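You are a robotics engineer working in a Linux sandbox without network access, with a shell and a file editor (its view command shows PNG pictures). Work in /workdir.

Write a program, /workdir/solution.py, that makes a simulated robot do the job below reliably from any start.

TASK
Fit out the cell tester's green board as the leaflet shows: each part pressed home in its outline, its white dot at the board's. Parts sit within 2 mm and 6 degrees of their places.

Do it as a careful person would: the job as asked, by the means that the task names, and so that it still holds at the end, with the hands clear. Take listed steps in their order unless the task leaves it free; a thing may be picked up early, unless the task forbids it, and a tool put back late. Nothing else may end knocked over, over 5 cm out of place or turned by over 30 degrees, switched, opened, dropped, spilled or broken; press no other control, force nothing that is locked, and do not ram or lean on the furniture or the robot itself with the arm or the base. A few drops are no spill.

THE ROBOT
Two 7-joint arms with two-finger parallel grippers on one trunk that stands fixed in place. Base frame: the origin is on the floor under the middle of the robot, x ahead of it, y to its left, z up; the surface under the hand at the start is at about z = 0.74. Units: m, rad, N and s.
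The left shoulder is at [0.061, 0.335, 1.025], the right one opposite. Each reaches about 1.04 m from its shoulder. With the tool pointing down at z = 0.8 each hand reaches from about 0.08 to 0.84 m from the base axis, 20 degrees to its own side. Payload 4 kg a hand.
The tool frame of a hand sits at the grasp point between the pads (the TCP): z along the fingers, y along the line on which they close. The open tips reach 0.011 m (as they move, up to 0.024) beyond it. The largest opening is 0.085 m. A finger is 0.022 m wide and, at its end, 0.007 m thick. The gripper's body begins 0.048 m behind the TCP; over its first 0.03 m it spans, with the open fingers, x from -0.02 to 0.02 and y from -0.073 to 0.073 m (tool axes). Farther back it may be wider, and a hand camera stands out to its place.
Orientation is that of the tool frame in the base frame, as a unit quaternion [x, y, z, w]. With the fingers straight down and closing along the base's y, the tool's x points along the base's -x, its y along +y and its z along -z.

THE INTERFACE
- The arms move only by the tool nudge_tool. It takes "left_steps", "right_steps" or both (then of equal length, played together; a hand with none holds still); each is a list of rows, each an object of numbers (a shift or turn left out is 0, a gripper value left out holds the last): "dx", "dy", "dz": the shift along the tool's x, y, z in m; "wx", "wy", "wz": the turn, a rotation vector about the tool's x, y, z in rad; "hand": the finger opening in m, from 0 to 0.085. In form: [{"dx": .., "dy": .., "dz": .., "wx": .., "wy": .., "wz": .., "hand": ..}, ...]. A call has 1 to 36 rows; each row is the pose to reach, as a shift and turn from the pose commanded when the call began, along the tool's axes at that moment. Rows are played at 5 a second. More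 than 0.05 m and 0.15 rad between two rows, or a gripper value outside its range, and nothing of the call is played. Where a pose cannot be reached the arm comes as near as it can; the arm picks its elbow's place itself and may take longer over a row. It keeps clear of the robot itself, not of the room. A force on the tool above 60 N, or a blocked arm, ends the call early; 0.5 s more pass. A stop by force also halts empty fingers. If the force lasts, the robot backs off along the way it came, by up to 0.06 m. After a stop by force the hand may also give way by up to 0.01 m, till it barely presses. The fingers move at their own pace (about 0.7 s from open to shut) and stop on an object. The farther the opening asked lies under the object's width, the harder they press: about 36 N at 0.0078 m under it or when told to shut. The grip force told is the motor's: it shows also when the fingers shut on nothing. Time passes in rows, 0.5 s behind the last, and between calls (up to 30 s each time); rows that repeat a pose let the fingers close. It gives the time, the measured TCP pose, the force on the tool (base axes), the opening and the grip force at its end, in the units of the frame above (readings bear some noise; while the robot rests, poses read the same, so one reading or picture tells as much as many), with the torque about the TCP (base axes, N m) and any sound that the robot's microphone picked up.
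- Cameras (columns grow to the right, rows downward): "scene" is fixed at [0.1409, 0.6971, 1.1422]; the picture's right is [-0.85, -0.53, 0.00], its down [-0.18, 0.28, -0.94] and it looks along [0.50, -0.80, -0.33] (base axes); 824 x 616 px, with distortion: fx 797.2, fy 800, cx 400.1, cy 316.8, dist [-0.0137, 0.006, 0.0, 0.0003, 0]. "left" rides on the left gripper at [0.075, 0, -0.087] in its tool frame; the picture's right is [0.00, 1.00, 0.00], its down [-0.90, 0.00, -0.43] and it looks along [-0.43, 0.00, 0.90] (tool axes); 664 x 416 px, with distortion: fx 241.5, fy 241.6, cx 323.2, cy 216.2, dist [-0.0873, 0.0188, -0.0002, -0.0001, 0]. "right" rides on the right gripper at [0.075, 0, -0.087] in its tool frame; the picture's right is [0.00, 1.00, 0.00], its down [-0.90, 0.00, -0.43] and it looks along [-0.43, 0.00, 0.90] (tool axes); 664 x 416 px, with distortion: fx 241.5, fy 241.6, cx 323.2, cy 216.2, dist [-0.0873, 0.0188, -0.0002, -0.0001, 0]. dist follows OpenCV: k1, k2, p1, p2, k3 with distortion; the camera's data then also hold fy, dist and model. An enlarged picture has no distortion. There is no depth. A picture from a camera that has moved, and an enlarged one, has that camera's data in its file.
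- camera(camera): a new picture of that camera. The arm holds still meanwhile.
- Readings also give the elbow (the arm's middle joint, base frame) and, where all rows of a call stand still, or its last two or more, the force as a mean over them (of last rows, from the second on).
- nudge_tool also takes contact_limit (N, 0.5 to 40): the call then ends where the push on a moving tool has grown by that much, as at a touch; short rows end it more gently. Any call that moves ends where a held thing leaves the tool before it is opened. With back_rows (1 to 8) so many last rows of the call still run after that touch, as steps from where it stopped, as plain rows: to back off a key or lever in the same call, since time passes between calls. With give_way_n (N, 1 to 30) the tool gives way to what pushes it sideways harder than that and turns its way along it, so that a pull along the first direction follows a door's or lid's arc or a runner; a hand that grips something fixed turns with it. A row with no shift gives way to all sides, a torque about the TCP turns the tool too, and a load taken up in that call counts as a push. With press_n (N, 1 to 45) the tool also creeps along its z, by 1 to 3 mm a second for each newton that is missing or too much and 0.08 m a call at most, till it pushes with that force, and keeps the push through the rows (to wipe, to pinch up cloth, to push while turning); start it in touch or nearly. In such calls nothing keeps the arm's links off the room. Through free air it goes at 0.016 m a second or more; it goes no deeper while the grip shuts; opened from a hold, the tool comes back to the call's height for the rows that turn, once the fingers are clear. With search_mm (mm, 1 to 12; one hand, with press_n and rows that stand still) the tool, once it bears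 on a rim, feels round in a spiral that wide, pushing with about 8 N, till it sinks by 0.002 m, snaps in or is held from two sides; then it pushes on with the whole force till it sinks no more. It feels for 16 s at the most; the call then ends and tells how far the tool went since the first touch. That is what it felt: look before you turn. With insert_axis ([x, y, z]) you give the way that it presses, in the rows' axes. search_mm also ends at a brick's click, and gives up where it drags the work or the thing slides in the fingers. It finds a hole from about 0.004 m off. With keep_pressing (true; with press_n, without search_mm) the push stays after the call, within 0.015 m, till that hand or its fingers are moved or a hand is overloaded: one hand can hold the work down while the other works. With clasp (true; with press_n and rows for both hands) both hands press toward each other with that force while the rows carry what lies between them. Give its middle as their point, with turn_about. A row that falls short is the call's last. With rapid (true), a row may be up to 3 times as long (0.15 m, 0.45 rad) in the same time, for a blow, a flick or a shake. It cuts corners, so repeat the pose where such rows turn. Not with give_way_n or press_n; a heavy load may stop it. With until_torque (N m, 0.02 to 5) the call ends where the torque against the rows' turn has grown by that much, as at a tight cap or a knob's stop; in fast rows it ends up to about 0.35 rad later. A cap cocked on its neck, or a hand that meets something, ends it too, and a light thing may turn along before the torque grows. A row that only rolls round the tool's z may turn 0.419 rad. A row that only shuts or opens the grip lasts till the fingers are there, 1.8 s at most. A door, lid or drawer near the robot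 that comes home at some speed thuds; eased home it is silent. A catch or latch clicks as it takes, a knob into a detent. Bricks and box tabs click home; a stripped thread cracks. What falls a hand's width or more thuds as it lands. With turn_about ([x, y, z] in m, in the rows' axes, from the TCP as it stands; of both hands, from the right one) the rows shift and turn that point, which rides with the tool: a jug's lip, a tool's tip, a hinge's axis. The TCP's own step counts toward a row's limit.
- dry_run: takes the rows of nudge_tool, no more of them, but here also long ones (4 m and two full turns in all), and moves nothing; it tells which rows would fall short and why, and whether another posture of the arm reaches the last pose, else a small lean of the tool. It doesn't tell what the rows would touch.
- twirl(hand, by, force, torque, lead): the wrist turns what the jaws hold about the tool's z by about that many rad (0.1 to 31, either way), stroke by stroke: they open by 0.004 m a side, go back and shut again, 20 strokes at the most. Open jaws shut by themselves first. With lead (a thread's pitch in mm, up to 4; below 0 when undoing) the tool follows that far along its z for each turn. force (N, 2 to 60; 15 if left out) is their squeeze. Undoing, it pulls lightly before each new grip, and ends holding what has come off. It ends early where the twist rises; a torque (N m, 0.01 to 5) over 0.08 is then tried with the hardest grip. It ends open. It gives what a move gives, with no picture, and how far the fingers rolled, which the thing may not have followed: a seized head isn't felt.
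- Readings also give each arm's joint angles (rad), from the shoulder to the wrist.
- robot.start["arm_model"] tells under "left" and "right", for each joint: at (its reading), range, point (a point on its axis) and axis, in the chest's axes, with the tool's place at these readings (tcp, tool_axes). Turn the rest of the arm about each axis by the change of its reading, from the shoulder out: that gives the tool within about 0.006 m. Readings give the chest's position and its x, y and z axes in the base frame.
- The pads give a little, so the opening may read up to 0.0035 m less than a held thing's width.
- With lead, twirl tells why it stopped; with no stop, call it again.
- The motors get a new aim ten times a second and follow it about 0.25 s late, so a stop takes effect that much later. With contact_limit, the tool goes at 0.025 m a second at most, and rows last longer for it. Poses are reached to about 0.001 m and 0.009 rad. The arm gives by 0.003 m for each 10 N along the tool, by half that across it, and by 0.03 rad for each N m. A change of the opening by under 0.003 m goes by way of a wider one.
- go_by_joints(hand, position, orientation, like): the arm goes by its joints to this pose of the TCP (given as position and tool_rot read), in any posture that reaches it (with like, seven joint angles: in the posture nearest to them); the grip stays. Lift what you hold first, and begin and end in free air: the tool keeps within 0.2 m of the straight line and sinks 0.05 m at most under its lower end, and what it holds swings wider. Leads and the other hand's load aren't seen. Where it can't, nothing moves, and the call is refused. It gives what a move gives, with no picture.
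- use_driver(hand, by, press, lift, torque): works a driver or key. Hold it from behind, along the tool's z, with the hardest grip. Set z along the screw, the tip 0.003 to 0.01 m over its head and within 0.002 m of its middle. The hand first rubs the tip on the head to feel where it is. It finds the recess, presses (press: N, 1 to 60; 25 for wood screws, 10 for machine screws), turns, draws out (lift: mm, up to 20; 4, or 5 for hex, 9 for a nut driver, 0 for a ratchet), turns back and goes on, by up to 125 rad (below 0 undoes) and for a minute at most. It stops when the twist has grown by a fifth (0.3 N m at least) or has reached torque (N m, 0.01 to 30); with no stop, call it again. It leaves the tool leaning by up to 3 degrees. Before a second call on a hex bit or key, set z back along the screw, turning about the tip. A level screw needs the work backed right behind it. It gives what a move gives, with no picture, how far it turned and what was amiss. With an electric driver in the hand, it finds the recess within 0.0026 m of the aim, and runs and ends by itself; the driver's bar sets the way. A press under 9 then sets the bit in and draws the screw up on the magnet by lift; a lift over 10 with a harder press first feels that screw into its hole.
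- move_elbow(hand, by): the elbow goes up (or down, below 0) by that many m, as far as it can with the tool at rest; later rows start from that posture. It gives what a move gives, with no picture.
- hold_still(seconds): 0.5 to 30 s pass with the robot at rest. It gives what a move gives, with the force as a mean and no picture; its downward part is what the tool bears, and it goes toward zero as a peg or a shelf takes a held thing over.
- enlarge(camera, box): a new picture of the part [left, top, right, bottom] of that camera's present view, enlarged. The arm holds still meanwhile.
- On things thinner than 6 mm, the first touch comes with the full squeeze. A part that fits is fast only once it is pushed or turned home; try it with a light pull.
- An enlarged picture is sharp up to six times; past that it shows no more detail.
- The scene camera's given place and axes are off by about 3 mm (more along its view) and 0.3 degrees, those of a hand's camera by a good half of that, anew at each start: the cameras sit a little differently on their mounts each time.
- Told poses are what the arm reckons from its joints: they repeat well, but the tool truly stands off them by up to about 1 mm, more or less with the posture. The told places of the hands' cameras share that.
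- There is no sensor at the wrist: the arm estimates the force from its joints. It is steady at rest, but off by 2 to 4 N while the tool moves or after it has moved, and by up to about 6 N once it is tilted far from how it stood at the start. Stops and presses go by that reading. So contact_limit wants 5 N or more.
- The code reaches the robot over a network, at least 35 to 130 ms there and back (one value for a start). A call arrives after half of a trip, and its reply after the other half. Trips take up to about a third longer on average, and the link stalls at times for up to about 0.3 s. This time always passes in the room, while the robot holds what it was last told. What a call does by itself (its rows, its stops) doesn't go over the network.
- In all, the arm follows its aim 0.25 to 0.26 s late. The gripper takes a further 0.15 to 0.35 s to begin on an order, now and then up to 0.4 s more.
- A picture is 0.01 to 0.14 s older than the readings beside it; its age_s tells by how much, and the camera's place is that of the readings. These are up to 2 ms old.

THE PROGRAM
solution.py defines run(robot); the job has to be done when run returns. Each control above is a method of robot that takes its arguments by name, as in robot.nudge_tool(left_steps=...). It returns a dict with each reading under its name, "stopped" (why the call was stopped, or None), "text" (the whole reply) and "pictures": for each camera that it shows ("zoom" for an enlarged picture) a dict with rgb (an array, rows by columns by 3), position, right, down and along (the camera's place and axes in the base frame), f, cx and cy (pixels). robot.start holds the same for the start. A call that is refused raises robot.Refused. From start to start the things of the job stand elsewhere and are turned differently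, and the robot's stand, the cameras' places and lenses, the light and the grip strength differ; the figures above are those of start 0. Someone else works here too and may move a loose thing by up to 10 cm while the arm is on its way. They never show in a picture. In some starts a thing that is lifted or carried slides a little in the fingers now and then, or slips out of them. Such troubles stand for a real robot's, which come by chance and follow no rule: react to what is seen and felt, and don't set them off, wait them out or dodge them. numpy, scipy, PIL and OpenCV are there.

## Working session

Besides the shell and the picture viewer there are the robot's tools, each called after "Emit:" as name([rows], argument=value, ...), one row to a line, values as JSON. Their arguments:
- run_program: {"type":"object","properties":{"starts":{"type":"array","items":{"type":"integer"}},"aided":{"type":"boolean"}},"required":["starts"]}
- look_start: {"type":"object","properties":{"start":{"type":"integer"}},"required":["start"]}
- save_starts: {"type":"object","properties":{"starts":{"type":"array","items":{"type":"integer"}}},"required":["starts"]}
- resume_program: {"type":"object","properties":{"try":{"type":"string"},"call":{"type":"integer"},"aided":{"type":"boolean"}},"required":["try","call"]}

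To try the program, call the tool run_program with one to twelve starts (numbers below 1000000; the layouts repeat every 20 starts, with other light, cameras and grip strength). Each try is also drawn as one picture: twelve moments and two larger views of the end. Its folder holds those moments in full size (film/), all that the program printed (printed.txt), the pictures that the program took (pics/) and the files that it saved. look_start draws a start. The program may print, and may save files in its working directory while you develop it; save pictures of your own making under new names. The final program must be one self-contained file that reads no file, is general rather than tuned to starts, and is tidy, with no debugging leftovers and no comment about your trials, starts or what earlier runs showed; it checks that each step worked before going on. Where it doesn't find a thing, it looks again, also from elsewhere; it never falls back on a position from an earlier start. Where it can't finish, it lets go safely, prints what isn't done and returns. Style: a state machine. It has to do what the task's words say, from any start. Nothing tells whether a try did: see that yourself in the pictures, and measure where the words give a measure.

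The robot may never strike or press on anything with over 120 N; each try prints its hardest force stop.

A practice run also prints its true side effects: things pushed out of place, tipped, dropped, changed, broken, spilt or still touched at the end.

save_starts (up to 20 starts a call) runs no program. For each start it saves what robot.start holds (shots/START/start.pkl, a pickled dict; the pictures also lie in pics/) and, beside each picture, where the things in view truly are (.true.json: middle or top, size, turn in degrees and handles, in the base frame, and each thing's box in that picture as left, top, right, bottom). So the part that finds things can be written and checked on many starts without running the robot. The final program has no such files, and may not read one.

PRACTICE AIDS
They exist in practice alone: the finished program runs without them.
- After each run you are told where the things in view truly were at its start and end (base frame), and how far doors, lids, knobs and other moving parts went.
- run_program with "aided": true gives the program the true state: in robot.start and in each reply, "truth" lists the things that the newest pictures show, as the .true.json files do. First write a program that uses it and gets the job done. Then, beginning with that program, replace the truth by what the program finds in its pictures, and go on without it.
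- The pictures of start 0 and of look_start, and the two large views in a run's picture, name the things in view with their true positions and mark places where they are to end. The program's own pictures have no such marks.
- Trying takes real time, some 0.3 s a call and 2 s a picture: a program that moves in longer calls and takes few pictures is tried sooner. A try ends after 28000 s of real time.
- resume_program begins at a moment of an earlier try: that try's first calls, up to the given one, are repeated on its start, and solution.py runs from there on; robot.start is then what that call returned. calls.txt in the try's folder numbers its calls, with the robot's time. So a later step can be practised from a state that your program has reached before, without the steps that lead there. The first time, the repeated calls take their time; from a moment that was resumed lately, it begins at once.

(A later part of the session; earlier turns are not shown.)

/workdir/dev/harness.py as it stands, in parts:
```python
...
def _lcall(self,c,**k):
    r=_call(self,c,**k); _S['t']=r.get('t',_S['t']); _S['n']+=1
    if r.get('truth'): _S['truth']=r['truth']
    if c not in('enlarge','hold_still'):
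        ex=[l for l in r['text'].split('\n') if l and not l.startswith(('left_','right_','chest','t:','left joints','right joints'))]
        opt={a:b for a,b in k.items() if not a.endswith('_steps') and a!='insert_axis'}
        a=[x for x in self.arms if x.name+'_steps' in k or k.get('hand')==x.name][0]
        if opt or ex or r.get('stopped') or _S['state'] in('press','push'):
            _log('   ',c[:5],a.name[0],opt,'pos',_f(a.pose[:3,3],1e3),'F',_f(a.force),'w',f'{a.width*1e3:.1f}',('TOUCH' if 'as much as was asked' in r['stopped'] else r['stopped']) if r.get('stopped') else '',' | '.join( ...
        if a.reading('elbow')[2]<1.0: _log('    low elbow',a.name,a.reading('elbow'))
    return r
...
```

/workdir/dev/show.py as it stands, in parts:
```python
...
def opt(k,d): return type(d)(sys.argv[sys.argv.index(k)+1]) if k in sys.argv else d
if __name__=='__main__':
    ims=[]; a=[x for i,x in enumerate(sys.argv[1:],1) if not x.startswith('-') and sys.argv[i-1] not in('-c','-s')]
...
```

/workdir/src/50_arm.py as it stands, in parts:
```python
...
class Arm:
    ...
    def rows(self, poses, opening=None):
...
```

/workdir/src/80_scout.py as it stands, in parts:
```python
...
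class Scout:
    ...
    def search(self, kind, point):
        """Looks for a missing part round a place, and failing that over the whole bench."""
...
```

```bash
cd /workdir && cat > dev/sum.py <<'E'
"""sum.py run [slot filter] : one line a slot"""
import sys,re,glob
def short(path,only=None,limit=420):
    cur=None; rows={}; t0={}
    for l in open(path):
        m=re.match(r'\s*([\d.]+) #(\d+) (.*)',l)
        if not m: continue
        t,x=float(m[1]),m[3].strip()
        s=re.match(r'([A-Z_]{4,}) ?(\w*)$',x)
        if s:
            cur=s[2] or s[1]; t0.setdefault(cur,[t,t]); o={'APPROACH':'A','PICK':'P','INSPECT':'I','ALIGN':'AL','PRESS':'PR','VERIFY':'V','HAND_OVER':'H','SET_DOWN':'SD','RECOVER':'REC','PUT_ASIDE':'ASIDE'}.get(s[1],s[1])
        elif x.startswith('plan'): o=re.sub(r'plan (\w) (\w)\w+ (\S+) (\w+)@\[(.*?)\]( > (\w+)@\[(.*?)\])?.*',lambda m:f'{m[1]}{m[2]}{m[3]}:{m[4]}'+(f'>{m[7]}' if m[6] else ''),x)
        elif 'hold d' in x:
            d=re.search(r'\[(.*?)\] \[(.*?)\] e (\S+)',x); a=max(abs(float(v)) for v in d[1].split()); b=max(abs(float(v)) for v in d[2].split())
            o=f'h{d[3][1:]}'+(f'({a:.1f},{b:.0f})' if a>1.2 or b>2.5 else '')
        elif 'sight' in x: o='s'+re.search(r' e (\S+)',x)[1][1:]
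        elif x.startswith('release'): o='rel'+re.search(r'\[.*?\]',x)[0]
        elif x.startswith('seen'): o=x
        elif x.startswith('!!!'): o='!'+x[12:50]
        elif 'heard' in x: o=re.search(r'heard: (.*)',x)[1][:20]
        elif 'dry-run' in x: o='dry'
        elif 'low elbow' in x: o='elbow'
        elif x.startswith('nudge') and 'stopped' in x or 'left the' in x: o='STOP'
        else: continue
        if cur: rows.setdefault(cur,[]).append(o); t0[cur][1]=t
    for k,v in rows.items():
        if not only or re.search(only,k): print(f'{k} {t0[k][0]:.0f}+{t0[k][1]-t0[k][0]:.0f}:',' '.join(v)[:limit])
if __name__=='__main__':
    for d in sorted(glob.glob(f'/workdir/runs/{sys.argv[1]}*')): print(d.split('/')[-1]); short(d+'/log.txt',sys.argv[2] if len(sys.argv)>2 else None,int(sys.argv[3]) if len(sys.argv)>3 else 420)
E
python3 dev/sum.py 013
```

```text
013_start0
SURVEY 0+151: SURVEY s.24 s.93 s.87 s.80 s.89 s.90 s.98 s.82 s.92 s.25 s.33 s.21 s.83 s.77
processor0 151+62: A rS1.1:x15 s.85 P I h.89 rS0.9:x15 AL h.76 PR snap rel[-0.7 0.0 0.2] V seen [-0.3 0.4 -0.9][-2.9 0.1 -0.1]
radio1 213+60: A rS0.1:x0 s.89 P I h.88 rS0.0:x0 AL h.86 h.85 PR snap rel[-0.3 0.4 -1.4] V seen [-0.0 0.0 -2.2][0.4 0.2 -0.0]
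display2 273+99: A rR5.1:y0 s.88 P I h.80 rR5.0:y1 SD rel[-1.0 -0.1 0.1] A rS0.1:x0 s.83 P I h.75 rS0.1:x1 AL h.82 h.84 PR snap rel[-0.4 0.8 0.1] V seen [-0.1 0.4 -0.1][0.9 0.5 -0.1]
card3 372+56: A lS0.5:x15 s.77 P I h.72 lS0.4:x15 AL h.68 h.69 PR snap rel[0.2 1.1 -0.2] V seen [0.4 -0.2 -0.9][-0.5 -0.2 0.4]
card4 428+56: A lS3.3:x15 s.76 P I h.78 lS4.1:x17 AL h.76 h.77 PR snap rel[0.2 3.5 -0.9] V seen [0.2 -0.1 -0.7][1.4 0.1 0.8]
card5 484+95: A rS3.4:x15 s.77 P I h.80(2.7,1) plan none 0.1s !the card sits badly in the hand REC I h.76 plan none 0.1s !the card sits badly in the hand REC ASIDE SD rel[-0.2 -0.0 -0.5] A rS3.4:x15 s.64 P I h.73(1.9,1) plan none 0.1s !the card sits badly in the hand REC I h.69 plan none 0.1s !the card sits badly in the hand REC ASIDE SD rel[-0.0 0.5 -0.5] A rS2.7:x15 s.83 plan none 0.0s !there is no way to take the card REC A pla
card6 582+24: A plan none 0.0s !there is no way to take the card REC A plan none 0.0s !there is no way to take the card REC A rS0.8:x15 s.79 plan none 0.0s !there is no way to take the card REC A plan none 0.0s !there is no way to take the card REC A plan none 0.0s !there is no way to take the card REC A plan none 0.0s !there is no way to take the card REC
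relay7 610+50: A rS0.6:y15 s.91 P I h.78(1.7,3) rS4.4:y18 AL h.84 h.84 PR snap rel[-0.1 1.0 1.3] V seen [-0.0 0.1 1.5][0.6 0.1 -0.2]
relay8 660+156: A rR9.1:x90 s.90 P I h.89 rR9.0:x88 SD rel[-0.3 -0.2 -0.3] A lH4.8:x90>y0 s.89 P I h.85 lH4.2:x91>y0 H h.90 I h.80 rS0.1:y2 AL h.90 h.87 PR snap rel[0.0 1.1 0.1] V seen [0.1 -0.0 0.5][-0.2 -0.1 -1.6]
plug9 817+96: A lH3.9:x75>x15 s.89 P I h.87 lH4.1:x77>x15 H h.85(1.3,1) I h.94(0.7,4) rS0.7:x19 AL h.90 PR snap rel[-0.7 0.4 1.1] V seen [-0.3 -0.1 0.1][-1.0 -0.1 -0.4]
plug10 913+60: A rS0.0:y0 s.94 P I h.88 rS0.0:y1 AL h.86 PR snap rel[-0.0 0.3 1.3] V seen [0.3 -0.0 1.0][-0.5 -1.1 0.3]
knob11 973+78: A rS0.0:r0 s.82 P I h.58 rS0.0:r1 AL h.56 h.56 PR snap rel[-0.9 0.4 -0.0] V seen [-0.1 -0.0 0.3][-0.1 -0.1 -0.0]
buzzer12 1051+95: A rS0.2:y0 s.82 P I h.72 rS0.1:y0 AL h.65 h.66 PR snap rel[-0.3 0.3 1.6] V seen [0.0 0.1 0.1][0.3 0.1 0.5]
fuse13 1146+7749: A lH10.9:x90>x0 s.87 lR12.3:x90 s.79 P I h.83 lR12.3:x89 SD rel[0.1 -0.3 -0.4] A lH10.0:x90>x0 s.87 lR12.5:x90 s.86 P I h.85 lR12.2:x90 SD rel[0.5 -0.0 0.3] A lH10.0:x90>x0 s.88 lR12.4:x90 s.87 P I h.83(0.6,4) lR12.5:x94 SD rel[0.0 -0.0 -0.0] A lH10.0:x90>x0 s.89 lR12.4:x90 s.86 P I h.87(0.4,4) lR12.7:x94 SD rel[-0.5 -0.1 -0.3] A lH10.0:x90>x0 s.87 lR12.3:x90 s.87 P I h.85 lR13.0:x90 SD rel[0.6 -0.2 0.5] A lH10.0:x90
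FINISH 8895+0: FINISH
013_start1
SURVEY 0+165: SURVEY s.29 s.90 s.89 s.91 s.83 s.90 s.21 s.82 s.84 s.93 s.18 s.88 s.48 s.49 s.18 s.48 s.48
processor0 165+82: A lR5.2:x15 s.83 P I h.82 lR5.1:x15 SD rel[-0.2 -0.0 1.5] A lS-0.2:x0 s.84 P I h.83(1.4,0) lS0.5:x0 AL h.84 PR snap rel[0.9 1.2 -0.2] V seen [0.2 -0.2 -1.2][0.1 -0.1 -0.1]
radio1 247+112: A rR5.7:y30 s.92 P I h.88 rR5.4:y28 SD rel[-1.2 0.3 0.8] A lS0.1:x0 s.88 P I h.86(1.4,1) lS0.0:x1 AL h.87 PR snap rel[1.0 1.0 -0.3] V seen [0.0 -0.0 -2.2][0.3 -0.1 0.0]
display2 359+58: A rS0.3:x0 s.80 P I h.78(1.1,3) rS0.2:x3 AL h.81 h.81 PR snap rel[0.2 1.0 -3.3] V seen [-0.2 -0.0 -0.8][-0.3 0.5 -0.1]
card3 417+70: A lS0.0:x0 s.73 P I h.66(1.4,1) lS0.0:x1 AL h.71 h.72 PR snap rel[0.7 3.7 0.1] V seen [0.3 -0.4 -0.3][-1.1 0.0 0.0]
card4 488+49: A lS2.8:x0 s.77 P I h.73 lS2.1:x1 AL h.75 PR snap rel[0.6 5.4 0.4] V seen [-0.1 -0.2 -0.0][1.1 0.3 1.1]
card5 537+51: A lS3.3:x15 s.69 P I h.63 lS3.1:x15 AL h.63 h.58 PR snap rel[1.3 6.9 -3.8] V seen [0.4 -0.1 -0.3][1.1 -0.3 1.3]
card6 588+62: A rS3.3:x15 s.79 P I h.70 rS3.3:x16 AL h.74 h.71 PR snap rel[0.3 -4.8 -1.1] V seen [0.3 -0.3 0.5][-3.6 -0.0 1.0]
relay7 650+58: A lS0.6:y15 s.90 P I h.87 lS0.4:y13 AL h.80(2.1,3) h.83 PR snap rel[1.3 0.6 2.6] V seen [0.5 0.0 1.6][0.2 1.2 -0.2]
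relay8 708+57: A rS0.0:y0 s.84 P I h.80 rS0.0:y2 AL h.84 h.86 PR snap rel[0.5 0.2 0.4] V seen [0.1 0.1 1.0][-0.5 1.3 0.3]
plug9 765+137: A lH4.8:x75>x15 s.87 P I h.88 lH3.9:x74>x15 H h.72 I h.65(2.1,2) rS2.9:x13 AL h.86 h.70(4.4,2) h.84(2.4,1) h.85(1.7,2) !the plug does not come to rest over it REC I h.84 rS0.7:x13 AL h.86 h.81 PR snap rel[0.1 1.8 0.4] V seen [-0.2 0.6 1.3][-2.9 -0.8 0.1]
plug10 902+100: A rH4.0:x75>x15 s.87 P I h.86 rH3.8:x76>x15 H h.72 I h.92 lS0.5:x15 AL h.87 PR snap rel[1.2 2.1 0.5] V seen [0.2 -0.3 0.7][-2.1 -0.1 0.4]
knob11 1002+110: A rS0.0:y0 s.65 P I h.61(1.6,0) rS0.0:y0 AL h.57 h.63 PR snap rel[-2.2 0.1 -10.8] V seen [-0.0 -0.1 0.3][0.2 -0.1 0.0] s.19 s.85
buzzer12 1111+440: A lR9.6:x90 s.85 P I h.86(1.8,0) lR11.9:x90 SD rel[0.8 2.0 0.5] A lR8.9:x90 s.81 P I h.68(2.2,0) lR11.7:x90 SD rel[0.5 2.1 -0.1] A lR8.9:x90 s.77 P I h.73(1.8,0) lR10.3:x90 SD rel[0.1 1.8 0.1] A lR8.9:x90 s.81 P I h.73(2.6,0) lR12.4:x90 SD rel[0.3 2.0 -0.0] A lR8.9:x90 s.79 P I h.70(2.5,0) lR12.6:x90 SD rel[0.3 1.9 0.3] A lR8.9:x90 s.81 P I h.75(2.2,0) lR10.4:x90 SD rel[0.1 1.6 -0.2] A lR8.9:x90 s.79 P I h.74(1.4,0) 
fuse13 1552+251: A lR13.5:x90 s.86 P I h.81 lR12.3:x90 SD rel[0.9 0.1 -0.3] A lH10.0:x90>x0 s.86 lR12.3:x90 s.80 P I h.81 lR13.2:x88 SD rel[-0.1 1.0 1.0] A lH10.0:x90>x0 s.88 lR12.3:x90 s.81 P I h.82 lR12.1:x90 SD rel[0.4 0.5 0.5] A lH10.0:x90>x0 s.85 lR12.2:x90 s.81 P I h.80 lR11.9:x89 SD rel[-0.7 0.8 0.8] A lH10.0:x90>x0 s.85 lR12.2:x90 s.82 P I h.86 lR12.0:x89 SD rel[0.1 1.1 0.7] A lH10.0:x90>x0 s.86 P I h.82 lH11.0:x90>x15 H h.88
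FINISH 1802+0: FINISH
013_start9
SURVEY 0+132: SURVEY s.23 s.90 s.89 s.89 s.86 s.89 s.94 s.82 s.87 s.99 s.33 s.94
processor0 132+51: A lS0.5:x0 s.81 P I h.85 lS0.5:x0 AL h.84 h.81 PR snap rel[0.2 0.7 -0.4] V seen [0.2 -0.1 -1.2][0.1 -0.2 0.0]
radio1 184+67: A rS4.4:x15 s.88 P I h.90 rS3.9:x15 AL h.84 h.88 PR snap rel[0.4 -0.1 -2.4] V seen [-0.2 -0.1 -2.0][-0.5 -0.5 -0.6]
display2 251+118: A lS0.1:x0 s.84 P !the display was not gripped REC A lS-0.7:x0 s.13 s.89 A rS0.1:x0 s.82 P I h.79 rS0.1:x1 AL h.78 h.79 PR snap rel[-0.1 1.0 -0.4] V seen [-0.2 -0.2 -1.2][-0.0 0.5 0.0]
card3 369+74: A lS0.0:x0 s.72 P I h.68 lS0.0:x1 AL h.67 h.74 h.74 PR snap rel[0.1 0.6 -1.7] V seen [0.3 -0.5 -0.4][-2.0 0.0 -0.1]
card4 444+48: A lS2.8:x0 s.76 P I h.72 lS2.4:x1 AL h.71 h.71 PR snap rel[0.1 0.7 -0.4] V seen [0.3 -0.3 -0.3][-0.9 -0.0 0.0]
card5 492+67: A rS2.9:x0 s.70 P I h.72 rS2.8:x1 AL h.67 h.69 PR snap rel[0.3 -0.3 -1.4] V seen [0.4 -0.1 -0.0][-1.0 -0.0 -0.1]
card6 559+73: A rS3.0:x0 s.72 P I h.68 rS2.2:x2 AL h.67 h.70 PR snap rel[0.2 -0.5 -1.2] V seen [0.3 -0.2 -0.1][-1.0 0.1 0.1]
relay7 632+57: A lS0.0:y0 s.92 P I h.78 lS0.3:y1 AL h.73 h.71 PR snap rel[-0.7 0.5 1.4] V seen [-0.1 0.1 0.8][0.6 -1.5 0.4]
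relay8 689+72: A rS0.1:y0 s.91 P I h.85 rS0.0:y2 AL h.89 h.85 h.84 PR snap rel[-0.1 0.5 1.3] V seen [-0.5 0.2 1.2][0.2 0.1 -0.2]
plug9 761+96: A rH4.0:x75>x15 s.89 P I h.82 rH3.8:x74>x15 H h.88 I h.95 lS0.5:x17 AL h.92 h.93 PR snap rel[0.5 0.8 0.5] V seen [0.3 0.2 -0.0][1.3 -0.3 0.0]
plug10 856+102: A rH4.0:x75>x15 s.90 P I h.93 rH4.0:x75>x15 H h.77 I h.94 lS0.4:x15 AL h.95 h.95 PR snap rel[0.5 1.3 0.9] V seen [0.2 0.3 0.1][0.8 -0.1 -0.1]
knob11 958+96: A rS0.0:r0 s.67 P I h.73 rS0.0:r0 AL h.59 h.61 PR snap rel[-0.5 -0.6 0.8] V seen [0.3 0.2 1.2][-0.0 0.1 -0.1]
buzzer12 1055+96: A lS0.2:y0 s.67 P I h.68 lS0.1:y0 AL h.68 h.67 PR snap rel[0.5 0.9 0.5] V seen [-0.0 0.1 0.3][0.1 -0.1 0.5]
fuse13 1151+69: A rS5.2:x30 s.90 P I h.71(1.6,4) rS3.2:x28 AL h.81 h.80 PR snap rel[0.3 0.1 -0.6] V seen [-0.6 0.0 -0.0][1.4 -0.1 -2.4]
FINISH 1220+0: FINISH
```

```bash
cd /workdir && grep -h "sight" runs/013_start1/log.txt | head -17 | tail -6 | cut -c1-120; sed -n '/APPROACH card5/,/SET_DOWN/p' runs/013_start0/log.txt | head -12 | cut -c1-140; sed -n '/ALIGN plug9/,/!!!/p' runs/013_start1/log.txt | grep "hold\|board" | head -8| cut -c1-140;  grep -n "buzzer12" runs/013_start1/log.txt | tail -3; awk '/ALIGN buzzer/,/VERIFY buzzer/' runs/013_start1/log.txt | cut -c1-140 | head -14; awk '/ALIGN knob/,/VERIFY knob/' runs/013_start1/log.txt | cut -c1-140 | tail -8
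```

```text
 129.5 #91     v25 sight fuse ev 186 e 0.88 c 0.84 at [492.3 117.1 738.6] tilt 85 0.7s
 139.2 #97     v26 sight buzzer ev -45 e 0.48 c 0.17 at [384.5 148.0 755.1] tilt 94 2.0s
 145.6 #101     v27 sight buzzer ev 40 e 0.49 c 0.99 at [525.8 -207.2 752.1] tilt 89 0.8s
 149.8 #105     v28 sight buzzer ev -90 e 0.18 c 0.08 at [388.7 -212.6 750.0] tilt 88 0.6s
 156.1 #110     v29 sight buzzer ev 74 e 0.48 c 0.84 at [539.3 -217.1 758.2] tilt 118 2.0s
 165.2 #116     v30 sight buzzer ev 70 e 0.48 c 0.92 at [539.1 -207.4 755.0] tilt 166 1.3s
 484.0 #391 APPROACH card5
 484.0 #391     plan r Seating 3.4 x15@[0 4 19] 0.3s
 498.5 #400     v68 sight card ev 154 e 0.77 c 0.94 at [659.3 -273.5 759.6] tilt 4 0.6s
 498.5 #400 PICK card5
 505.0 #406     settle [0.5 0.7 0.3] -> [-0.3 0.0 0.1] 0.3deg 5 calls
 506.9 #407     nudge r {'contact_limit': 9.0} pos [654.8 -273.2 792.7] F [1.0 -0.2 0.2] w 40.8  
 509.1 #409     settle [0.3 0.1 -0.4] -> [0.1 -0.3 0.3] 0.3deg 2 calls
 513.2 #412 INSPECT card5
 515.3 #415     v69 hold d [1.7 -0.0 -2.7] [0.0 -0.8 0.5] e 0.80 c 0.91
 515.3 #415     plan none 0.1s
 515.3 #415 !!! Trouble the card sits badly in the hand
 515.3 #415 RECOVER card5
 839.4 #683     v106 hold d [0.7 0.2 -1.1] [0.3 -1.1 -0.1] e 0.86 c 1.00
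 839.4 #684     v107 board [0.2 0.5 1.0][0.5 0.7 0.1] 0.87
 847.4 #693     v108 hold d [2.6 0.0 -4.4] [0.0 -2.3 0.0] e 0.70 c 1.00
 847.4 #694     v109 board [0.2 0.4 1.3][0.6 0.6 0.2] 0.87
 855.2 #703     v110 hold d [-1.3 -0.1 2.4] [0.3 1.1 0.1] e 0.84 c 1.00
 855.2 #704     v111 board [0.2 0.2 1.6][0.6 0.4 0.1] 0.84
 865.2 #715     v112 hold d [-0.9 -0.0 1.7] [0.1 2.4 0.1] e 0.85 c 1.00
 865.2 #716     v113 board [0.2 -0.4 1.2][0.6 0.5 0.4] 0.86
548:1504.9 #1199 ALIGN buzzer12
555:1537.0 #1228 PRESS buzzer12
561:1548.7 #1236 VERIFY buzzer12
1504.9 #1199 ALIGN buzzer12
1516.6 #1205     v166 hold d [0.2 0.1 -0.3] [-0.2 0.0 0.1] e 0.75 c 0.73
1516.6 #1206     v167 board [-0.1 -0.8 0.7][0.2 0.4 0.5] 0.77
1526.8 #1216     settle [0.3 1.0 2.7] -> [-0.2 -0.6 -0.2] 0.3deg 10 calls
1527.9 #1218     v168 hold d [-0.1 -0.1 0.1] [0.1 0.1 -0.1] e 0.73 c 0.72
1527.9 #1219     v169 board [-0.0 -0.5 0.7][0.2 0.4 0.4] 0.76
1537.0 #1228     settle [-0.2 -0.6 -0.3] -> [0.4 0.9 0.5] 0.6deg 9 calls
1537.0 #1228 PRESS buzzer12
1539.1 #1229     nudge r {'contact_limit': 9.0} pos [582.4 -8.1 799.3] F [-0.3 2.3 1.6] w 13.7 TOUCH 
1544.0 #1233     nudge r {'press_n': 22.0} pos [586.1 -7.0 793.5] F [3.7 0.8 16.2] w 13.7  
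1545.1 #1234     release at [2.2 -4.7 0.8][-1.3 -0.5 0.5] F [3.4 1.2 16.0]
1547.4 #1235     nudge r {} pos [586.0 -7.0 794.0] F [0.9 0.1 0.0] w 28.1  
1548.7 #1236     nudge r {} pos [582.9 -8.4 805.3] F [0.2 0.5 0.1] w 28.1  
1548.7 #1236 VERIFY buzzer12
1076.1 #882     settle [-0.1 0.1 -0.3] -> [0.1 -0.2 -0.1] 0.2deg 5 calls
1076.1 #882 PRESS knob11
1078.3 #883     nudge r {'contact_limit': 9.0} pos [594.3 -52.7 797.6] F [-2.1 -0.2 3.0] w 18.4  
1080.1 #884     nudge r {'press_n': 22.0} pos [595.6 -53.5 785.9] F [-3.8 -3.0 13.2] w 18.4  heard: snap
1081.1 #885     release at [-2.2 0.1 -10.8][-0.3 0.4 0.5] F [-4.0 -3.5 13.4]
1082.9 #886     nudge r {} pos [595.6 -53.6 785.8] F [0.1 0.9 -1.3] w 33.7  
1084.3 #887     nudge r {} pos [594.6 -53.0 801.1] F [1.2 0.1 -1.0] w 33.7  
1084.3 #887 VERIFY knob11
```

```bash
cd /workdir && python3 dev/show.py 013_start1 106,108,168,170 013_start0 68,69 -c 2 && cp v/s.png v/s1.png; grep -n "hold" runs/013_start1/log.txt | awk '$1>0' | grep -B0 -A0 "v13[0-9]" | head -4 | cut -c1-100
```

```text
372:1039.9 #856     v131 hold d [1.6 0.0 -1.0] [-0.4 -0.1 -0.0] e 0.61 c 0.99
375:1062.1 #867     v132 hold d [0.0 -0.0 -0.0] [-0.2 0.2 -0.0] e 0.57 c 0.99
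378:1070.0 #876     v134 hold d [-0.1 -0.0 0.1] [0.0 -0.2 0.0] e 0.63 c 0.99
```

View /workdir/v/s1.png

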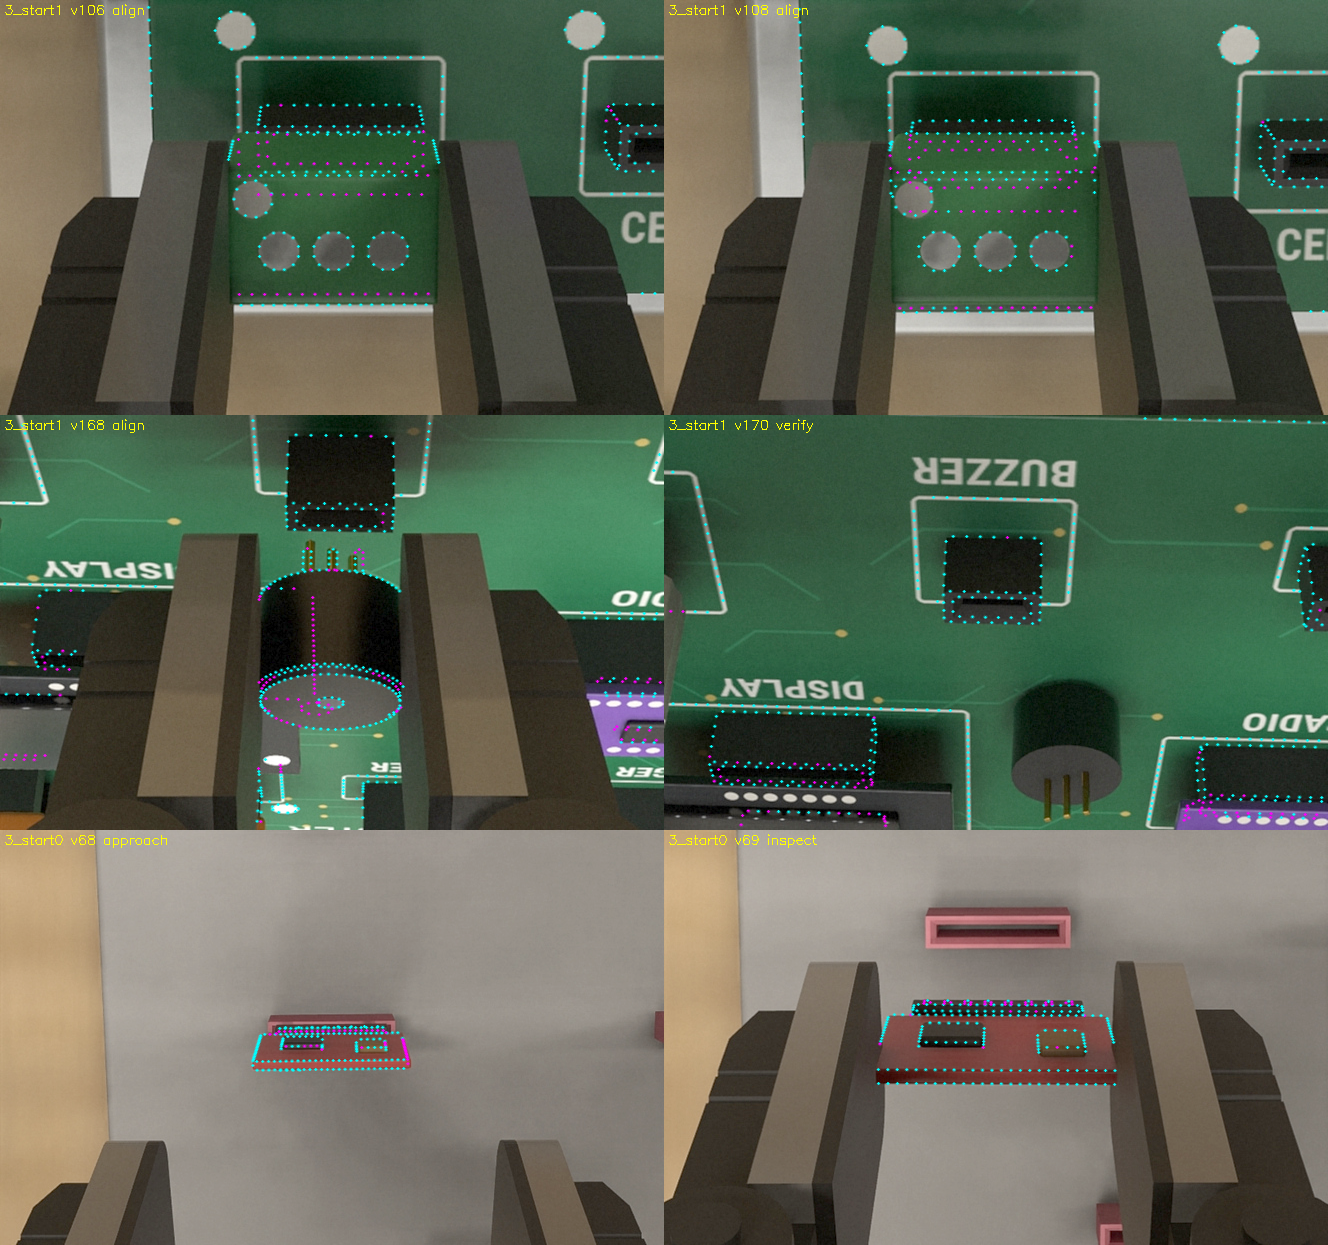

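```bash
cd /workdir; ls; ls src dev runs; wc -l src/* dev/*; cat dev/build.sh dev/harness.py
```

```text
dev
pics
runs
shots
solution.py
src
start0
v
dev:
base.py
build.sh
data.py
e1.py
e2.py
e3.py
e4.py
e5.py
e6.py
harness.py
lib.py
m1.py
m2.py
m3.py
m4.py
m5.py
m6.py
mont.py
show.py
sum.py
t1.py
t2.py
t3.py
t4.py
t5.py
t6.py
t7.py
t8.py
u.py

runs:
002_start1
003_start1
004_start1
005_start9
006_start5
006_start9
007_start9
008_start0
008_start1
008_start2
008_start3
008_start4
008_start5
008_start6
008_start7
009_start10
009_start11
009_start12
009_start13
009_start14
009_start15
009_start16
009_start17
009_start18
009_start19
009_start8
009_start9
010_start0
010_start9
011_start4
011_start9
012_start0
012_start1
012_start9
013_start0
013_start1
013_start9

src:
00_head.py
10_geometry.py
20_shape.py
30_kit.py
40_view.py
45_search.py
47_spot.py
50_arm.py
60_world.py
70_plan.py
75_pilot.py
80_scout.py
90_job.py
    12 src/00_head.py
   143 src/10_geometry.py
   147 src/20_shape.py
   146 src/30_kit.py
   184 src/40_view.py
   177 src/45_search.py
   147 src/47_spot.py
   269 src/50_arm.py
    99 src/60_world.py
   248 src/70_plan.py
   110 src/75_pilot.py
   168 src/80_scout.py
   255 src/90_job.py
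    83 dev/base.py
     5 dev/build.sh
    18 dev/data.py
    33 dev/e1.py
    38 dev/e2.py
    41 dev/e3.py
    22 dev/e4.py
    40 dev/e5.py
    19 dev/e6.py
   103 dev/harness.py
    49 dev/lib.py
    26 dev/m1.py
    50 dev/m2.py
    24 dev/m3.py
    59 dev/m4.py
    13 dev/m5.py
    18 dev/m6.py
    12 dev/mont.py
    19 dev/show.py
    29 dev/sum.py
    36 dev/t1.py
    24 dev/t2.py
    19 dev/t3.py
    38 dev/t4.py
    30 dev/t5.py
    19 dev/t6.py
    28 dev/t7.py
    29 dev/t8.py
    12 dev/u.py
  3041 total
#!/bin/bash
# build.sh [final | python statements appended after the harness]
cd /workdir
if [ "$1" = final ]; then cat src/*.py > solution.py; else { cat src/*.py dev/harness.py; echo "$1"; } > solution.py; fi
python3 -c "import ast;ast.parse(open('/workdir/solution.py').read())" && wc -l solution.py


# ================= dev harness =================
import pickle as _pk, time as _tm, traceback as _tb
_F=open('log.txt','w',buffering=1); _V=[]; _S={'job':None,'t':0,'n':0,'state':''}
def _log(*a): print(f"{_S['t']:6.1f} #{_S['n']}",*a,file=_F)
def _f(v,k=1,d=1): return '['+' '.join(f'{x*k:.{d}f}' for x in np.ravel(v))+']'
def _rel(P): return _f(P[:3,3],1e3)+_f(turn_vector(P[:3,:3]),1/DEG)
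_call=Link.call
def _lcall(self,c,**k):
    r=_call(self,c,**k); _S['t']=r.get('t',_S['t']); _S['n']+=1
    if r.get('truth'): _S['truth']=r['truth']
    if c not in('enlarge','hold_still'):
        ex=[l for l in r['text'].split('\n') if l and not l.startswith(('left_','right_','chest','t:','left joints','right joints'))]
        opt={a:b for a,b in k.items() if not a.endswith('_steps') and a!='insert_axis'}
        a=[x for x in self.arms if x.name+'_steps' in k or k.get('hand')==x.name][0]
        if opt or ex or r.get('stopped') or _S['state'] in('press','push'):
            _log('   ',c[:5],a.name[0],opt,'pos',_f(a.pose[:3,3],1e3),'F',_f(a.force),'w',f'{a.width*1e3:.1f}',('TOUCH' if 'as much as was asked' in r['stopped'] else r['stopped']) if r.get('stopped') else '',' | '.join(l for l in ex if not l.startswith('stopped'))[:300])
        if a.reading('elbow')[2]<1.0: _log('    low elbow',a.name,a.reading('elbow'))
    return r
Link.call=_lcall
_would=Arm.would_reach
def _w(self,poses):
    r=_would(self,poses); _S['n']+=1
    if not r:
        st=math.ceil(len(poses)/34); _S['n']+=1
        try: _log('    ',len(poses),self.link.robot.dry_run(**{f"{self.name}_steps": self.rows(poses[::-1][::st][::-1])})['text'][:400].replace('\n',' | '))
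        except Exception as e: _log('    refused',e)
    if not r: _log('    dry-run short',self.name,_f(poses[-1][:3,3],1e3),_f(self.posture(poses[-1]),1,2),self.reading('joint angles'))
    return r
Arm.would_reach=_w
_look=Arm.look
def _lk(self,point,radius):
    v=_look(self,point,radius); v.n=len(_V)
    _V.append(dict(pose=v.pose,f=v.f,centre=v.centre,jpg=cv2.imencode('.jpg',v.rgb[...,::-1],[1,97,cv2.IMWRITE_JPEG_SAMPLING_FACTOR,cv2.IMWRITE_JPEG_SAMPLING_FACTOR_444])[1],cover=(v.cover.poses,v.cover.halves),gain=v.gain,arm=self.name,tool=self.pose,width=self.width,state=_S['state'],t=_S['t'],call=_S['n'],point=point,items=[],truth=_S.get('truth')))
    _S['view']=v
    return v
Arm.look=_lk
def _item(view,name,pose): _V[view.n]['items'].append((name,pose))
def _wrap(cls,name,after):
    fn=getattr(cls,name)
    @functools.wraps(fn)
    def w(self,*a,**k):
        t=_tm.process_time(); r=fn(self,*a,**k); after(self,r,_tm.process_time()-t,*a,**k); return r
    setattr(cls,name,w)
def _tilt(P): return f'tilt {math.degrees(math.acos(np.clip(P[2,2],-1,1))):.0f}'
def _a_sight(self,r,dt,kind,view,point,part=None):
    b=r[0]; _item(view,kind.name,b.pose); _log(f'    v{view.n} sight {kind.name} ev {b.evidence:.0f} e {b.edges:.2f} c {b.colour:.2f} at',_f(apply(b.pose,kind.middle),1e3),_tilt(b.pose),f'{dt:.1f}s')
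_wrap(Scout,'sightings',_a_sight)
def _a_board(self,r,dt,arm,views):
    for v in views: _item(v,'board',r)
    _log(f'    v{views[-1].n} board',_rel(inverse(self.world.board)@r),f'{edge_share(BOARD,r,views,self.world.part_boxes()+arm.body.at(arm.pose)[len(arm.shape):]):.2f}')
_wrap(Scout,'board_seen',_a_board)
def _a_turn(self,r,dt,part):
    if part.kind.likeness(part.pose)!=part.kind.symmetry: _item(_S['view'],part.kind.name,part.pose); _log(f'    v{_S["view"].n} turn',_f(part.pose[:3,0],1,2))
_wrap(Scout,'find_turn',_a_turn)
_wrap(Scout,'survey',lambda s,r,dt,*a:_log('    board',_rel(s.world.board),'trays',len(s.world.trays),'cal',[a.calibrated for a in s.link.arms],f'{dt:.0f}s'))
_mh=Job.measure_hold
def _m(self,arm):
    old=arm.held
    try: v=_mh(self,arm)
    except Trouble: _item(_S['view'],self.part.kind.name,arm.pose@old); _log(f'    v{_S["view"].n} hold failed'); raise
    P=arm.pose@arm.held; _item(v,self.part.kind.name,P); m=self.part.kind.middle
    _log(f'    v{v.n} hold d',_f(apply(arm.held,m)-apply(old,m),1e3),_f(turn_vector(arm.held[:3,:3]@old[:3,:3].T),1/DEG),'e %.2f c %.2f'%judge(self.part.kind,P,v)[1:]); return v
Job.measure_hold=_m
def _gd(g):
    T=g.poses[0]; ax='x' if abs(T[0,1])>0.9 else 'y' if abs(T[1,1])>0.9 else 'r'
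    return f'{ax}{np.degrees(np.arccos(np.clip(-T[2,2],-1,1))):.0f}@'+_f(apply(T,(0,0,tip_reach(g.widths[0]))),1e3,0)
def _a_plan(self,p,dt,*a,**k):
    _log('    plan',f'{p.arm.name[0]} {type(p.way).__name__} {p.cost:.1f} {_gd(p.grasp)}'+(' > '+_gd(p.way.grasp) if isinstance(p.way,Handover) else '') if p.arm else 'none',f'{dt:.1f}s')
_wrap(Planner,'from_table',_a_plan); _wrap(Planner,'from_hand',_a_plan)
def _state(name):
    fn=getattr(Job,name)
    @functools.wraps(fn)
    def w(self):
        _S['state']=name; _S['job']=self
        if name!='choose': _log(name.upper(),self.slot.kind.name+str(self.world.slots.index(self.slot)) if self.slot else '')
        try: r=fn(self)
        except Exception as e: _log('!!!',type(e).__name__,e); raise
        if name=='verify': _item(_S['view'],'board',self.world.board); _log('    seen',_rel(self.seen))
        if name=='choose' and self.slot and self.world.slots.index(self.slot)>=_STOP: return self.finish
        return r
    setattr(Job,name,w)
for _n in ('survey','choose','approach','pick','inspect','hand_over','set_down','align','press','verify','recover','put_aside','finish','push','check'):
    if hasattr(Job,_n): _state(_n)
_lg=Job.let_go
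def _l(self,arm,pose):
    _log('    release at',_rel(inverse(pose)@arm.pose@arm.held),'F',_f(arm.force)); _lg(self,arm,pose)
Job.let_go=_l
_STOP=99
_run=run
def run(robot):
    try: _run(robot)
    except Exception: _log(_tb.format_exc()); print('CRASH',_tb.format_exc()[-300:])
    _pk.dump(_V,open('views.pkl','wb'))
    j=_S['job']; print('done',sum(s.done for s in j.world.slots),'t',_S['t'])

_st=Arm.settle
def _s(self,pose,tolerance=0.4*MM,**o):
    n=_S['n']; e0=(self.pose[:3,3]-pose[:3,3]); r=_st(self,pose,tolerance,**o)
    if tolerance<0.001: _log('    settle',_f(e0,1e3),'->',_f(self.pose[:3,3]-pose[:3,3],1e3),f'{gap(self.pose,pose)[1]/DEG:.1f}deg',_S['n']-n,'calls')
    return r
Arm.settle=_s
```

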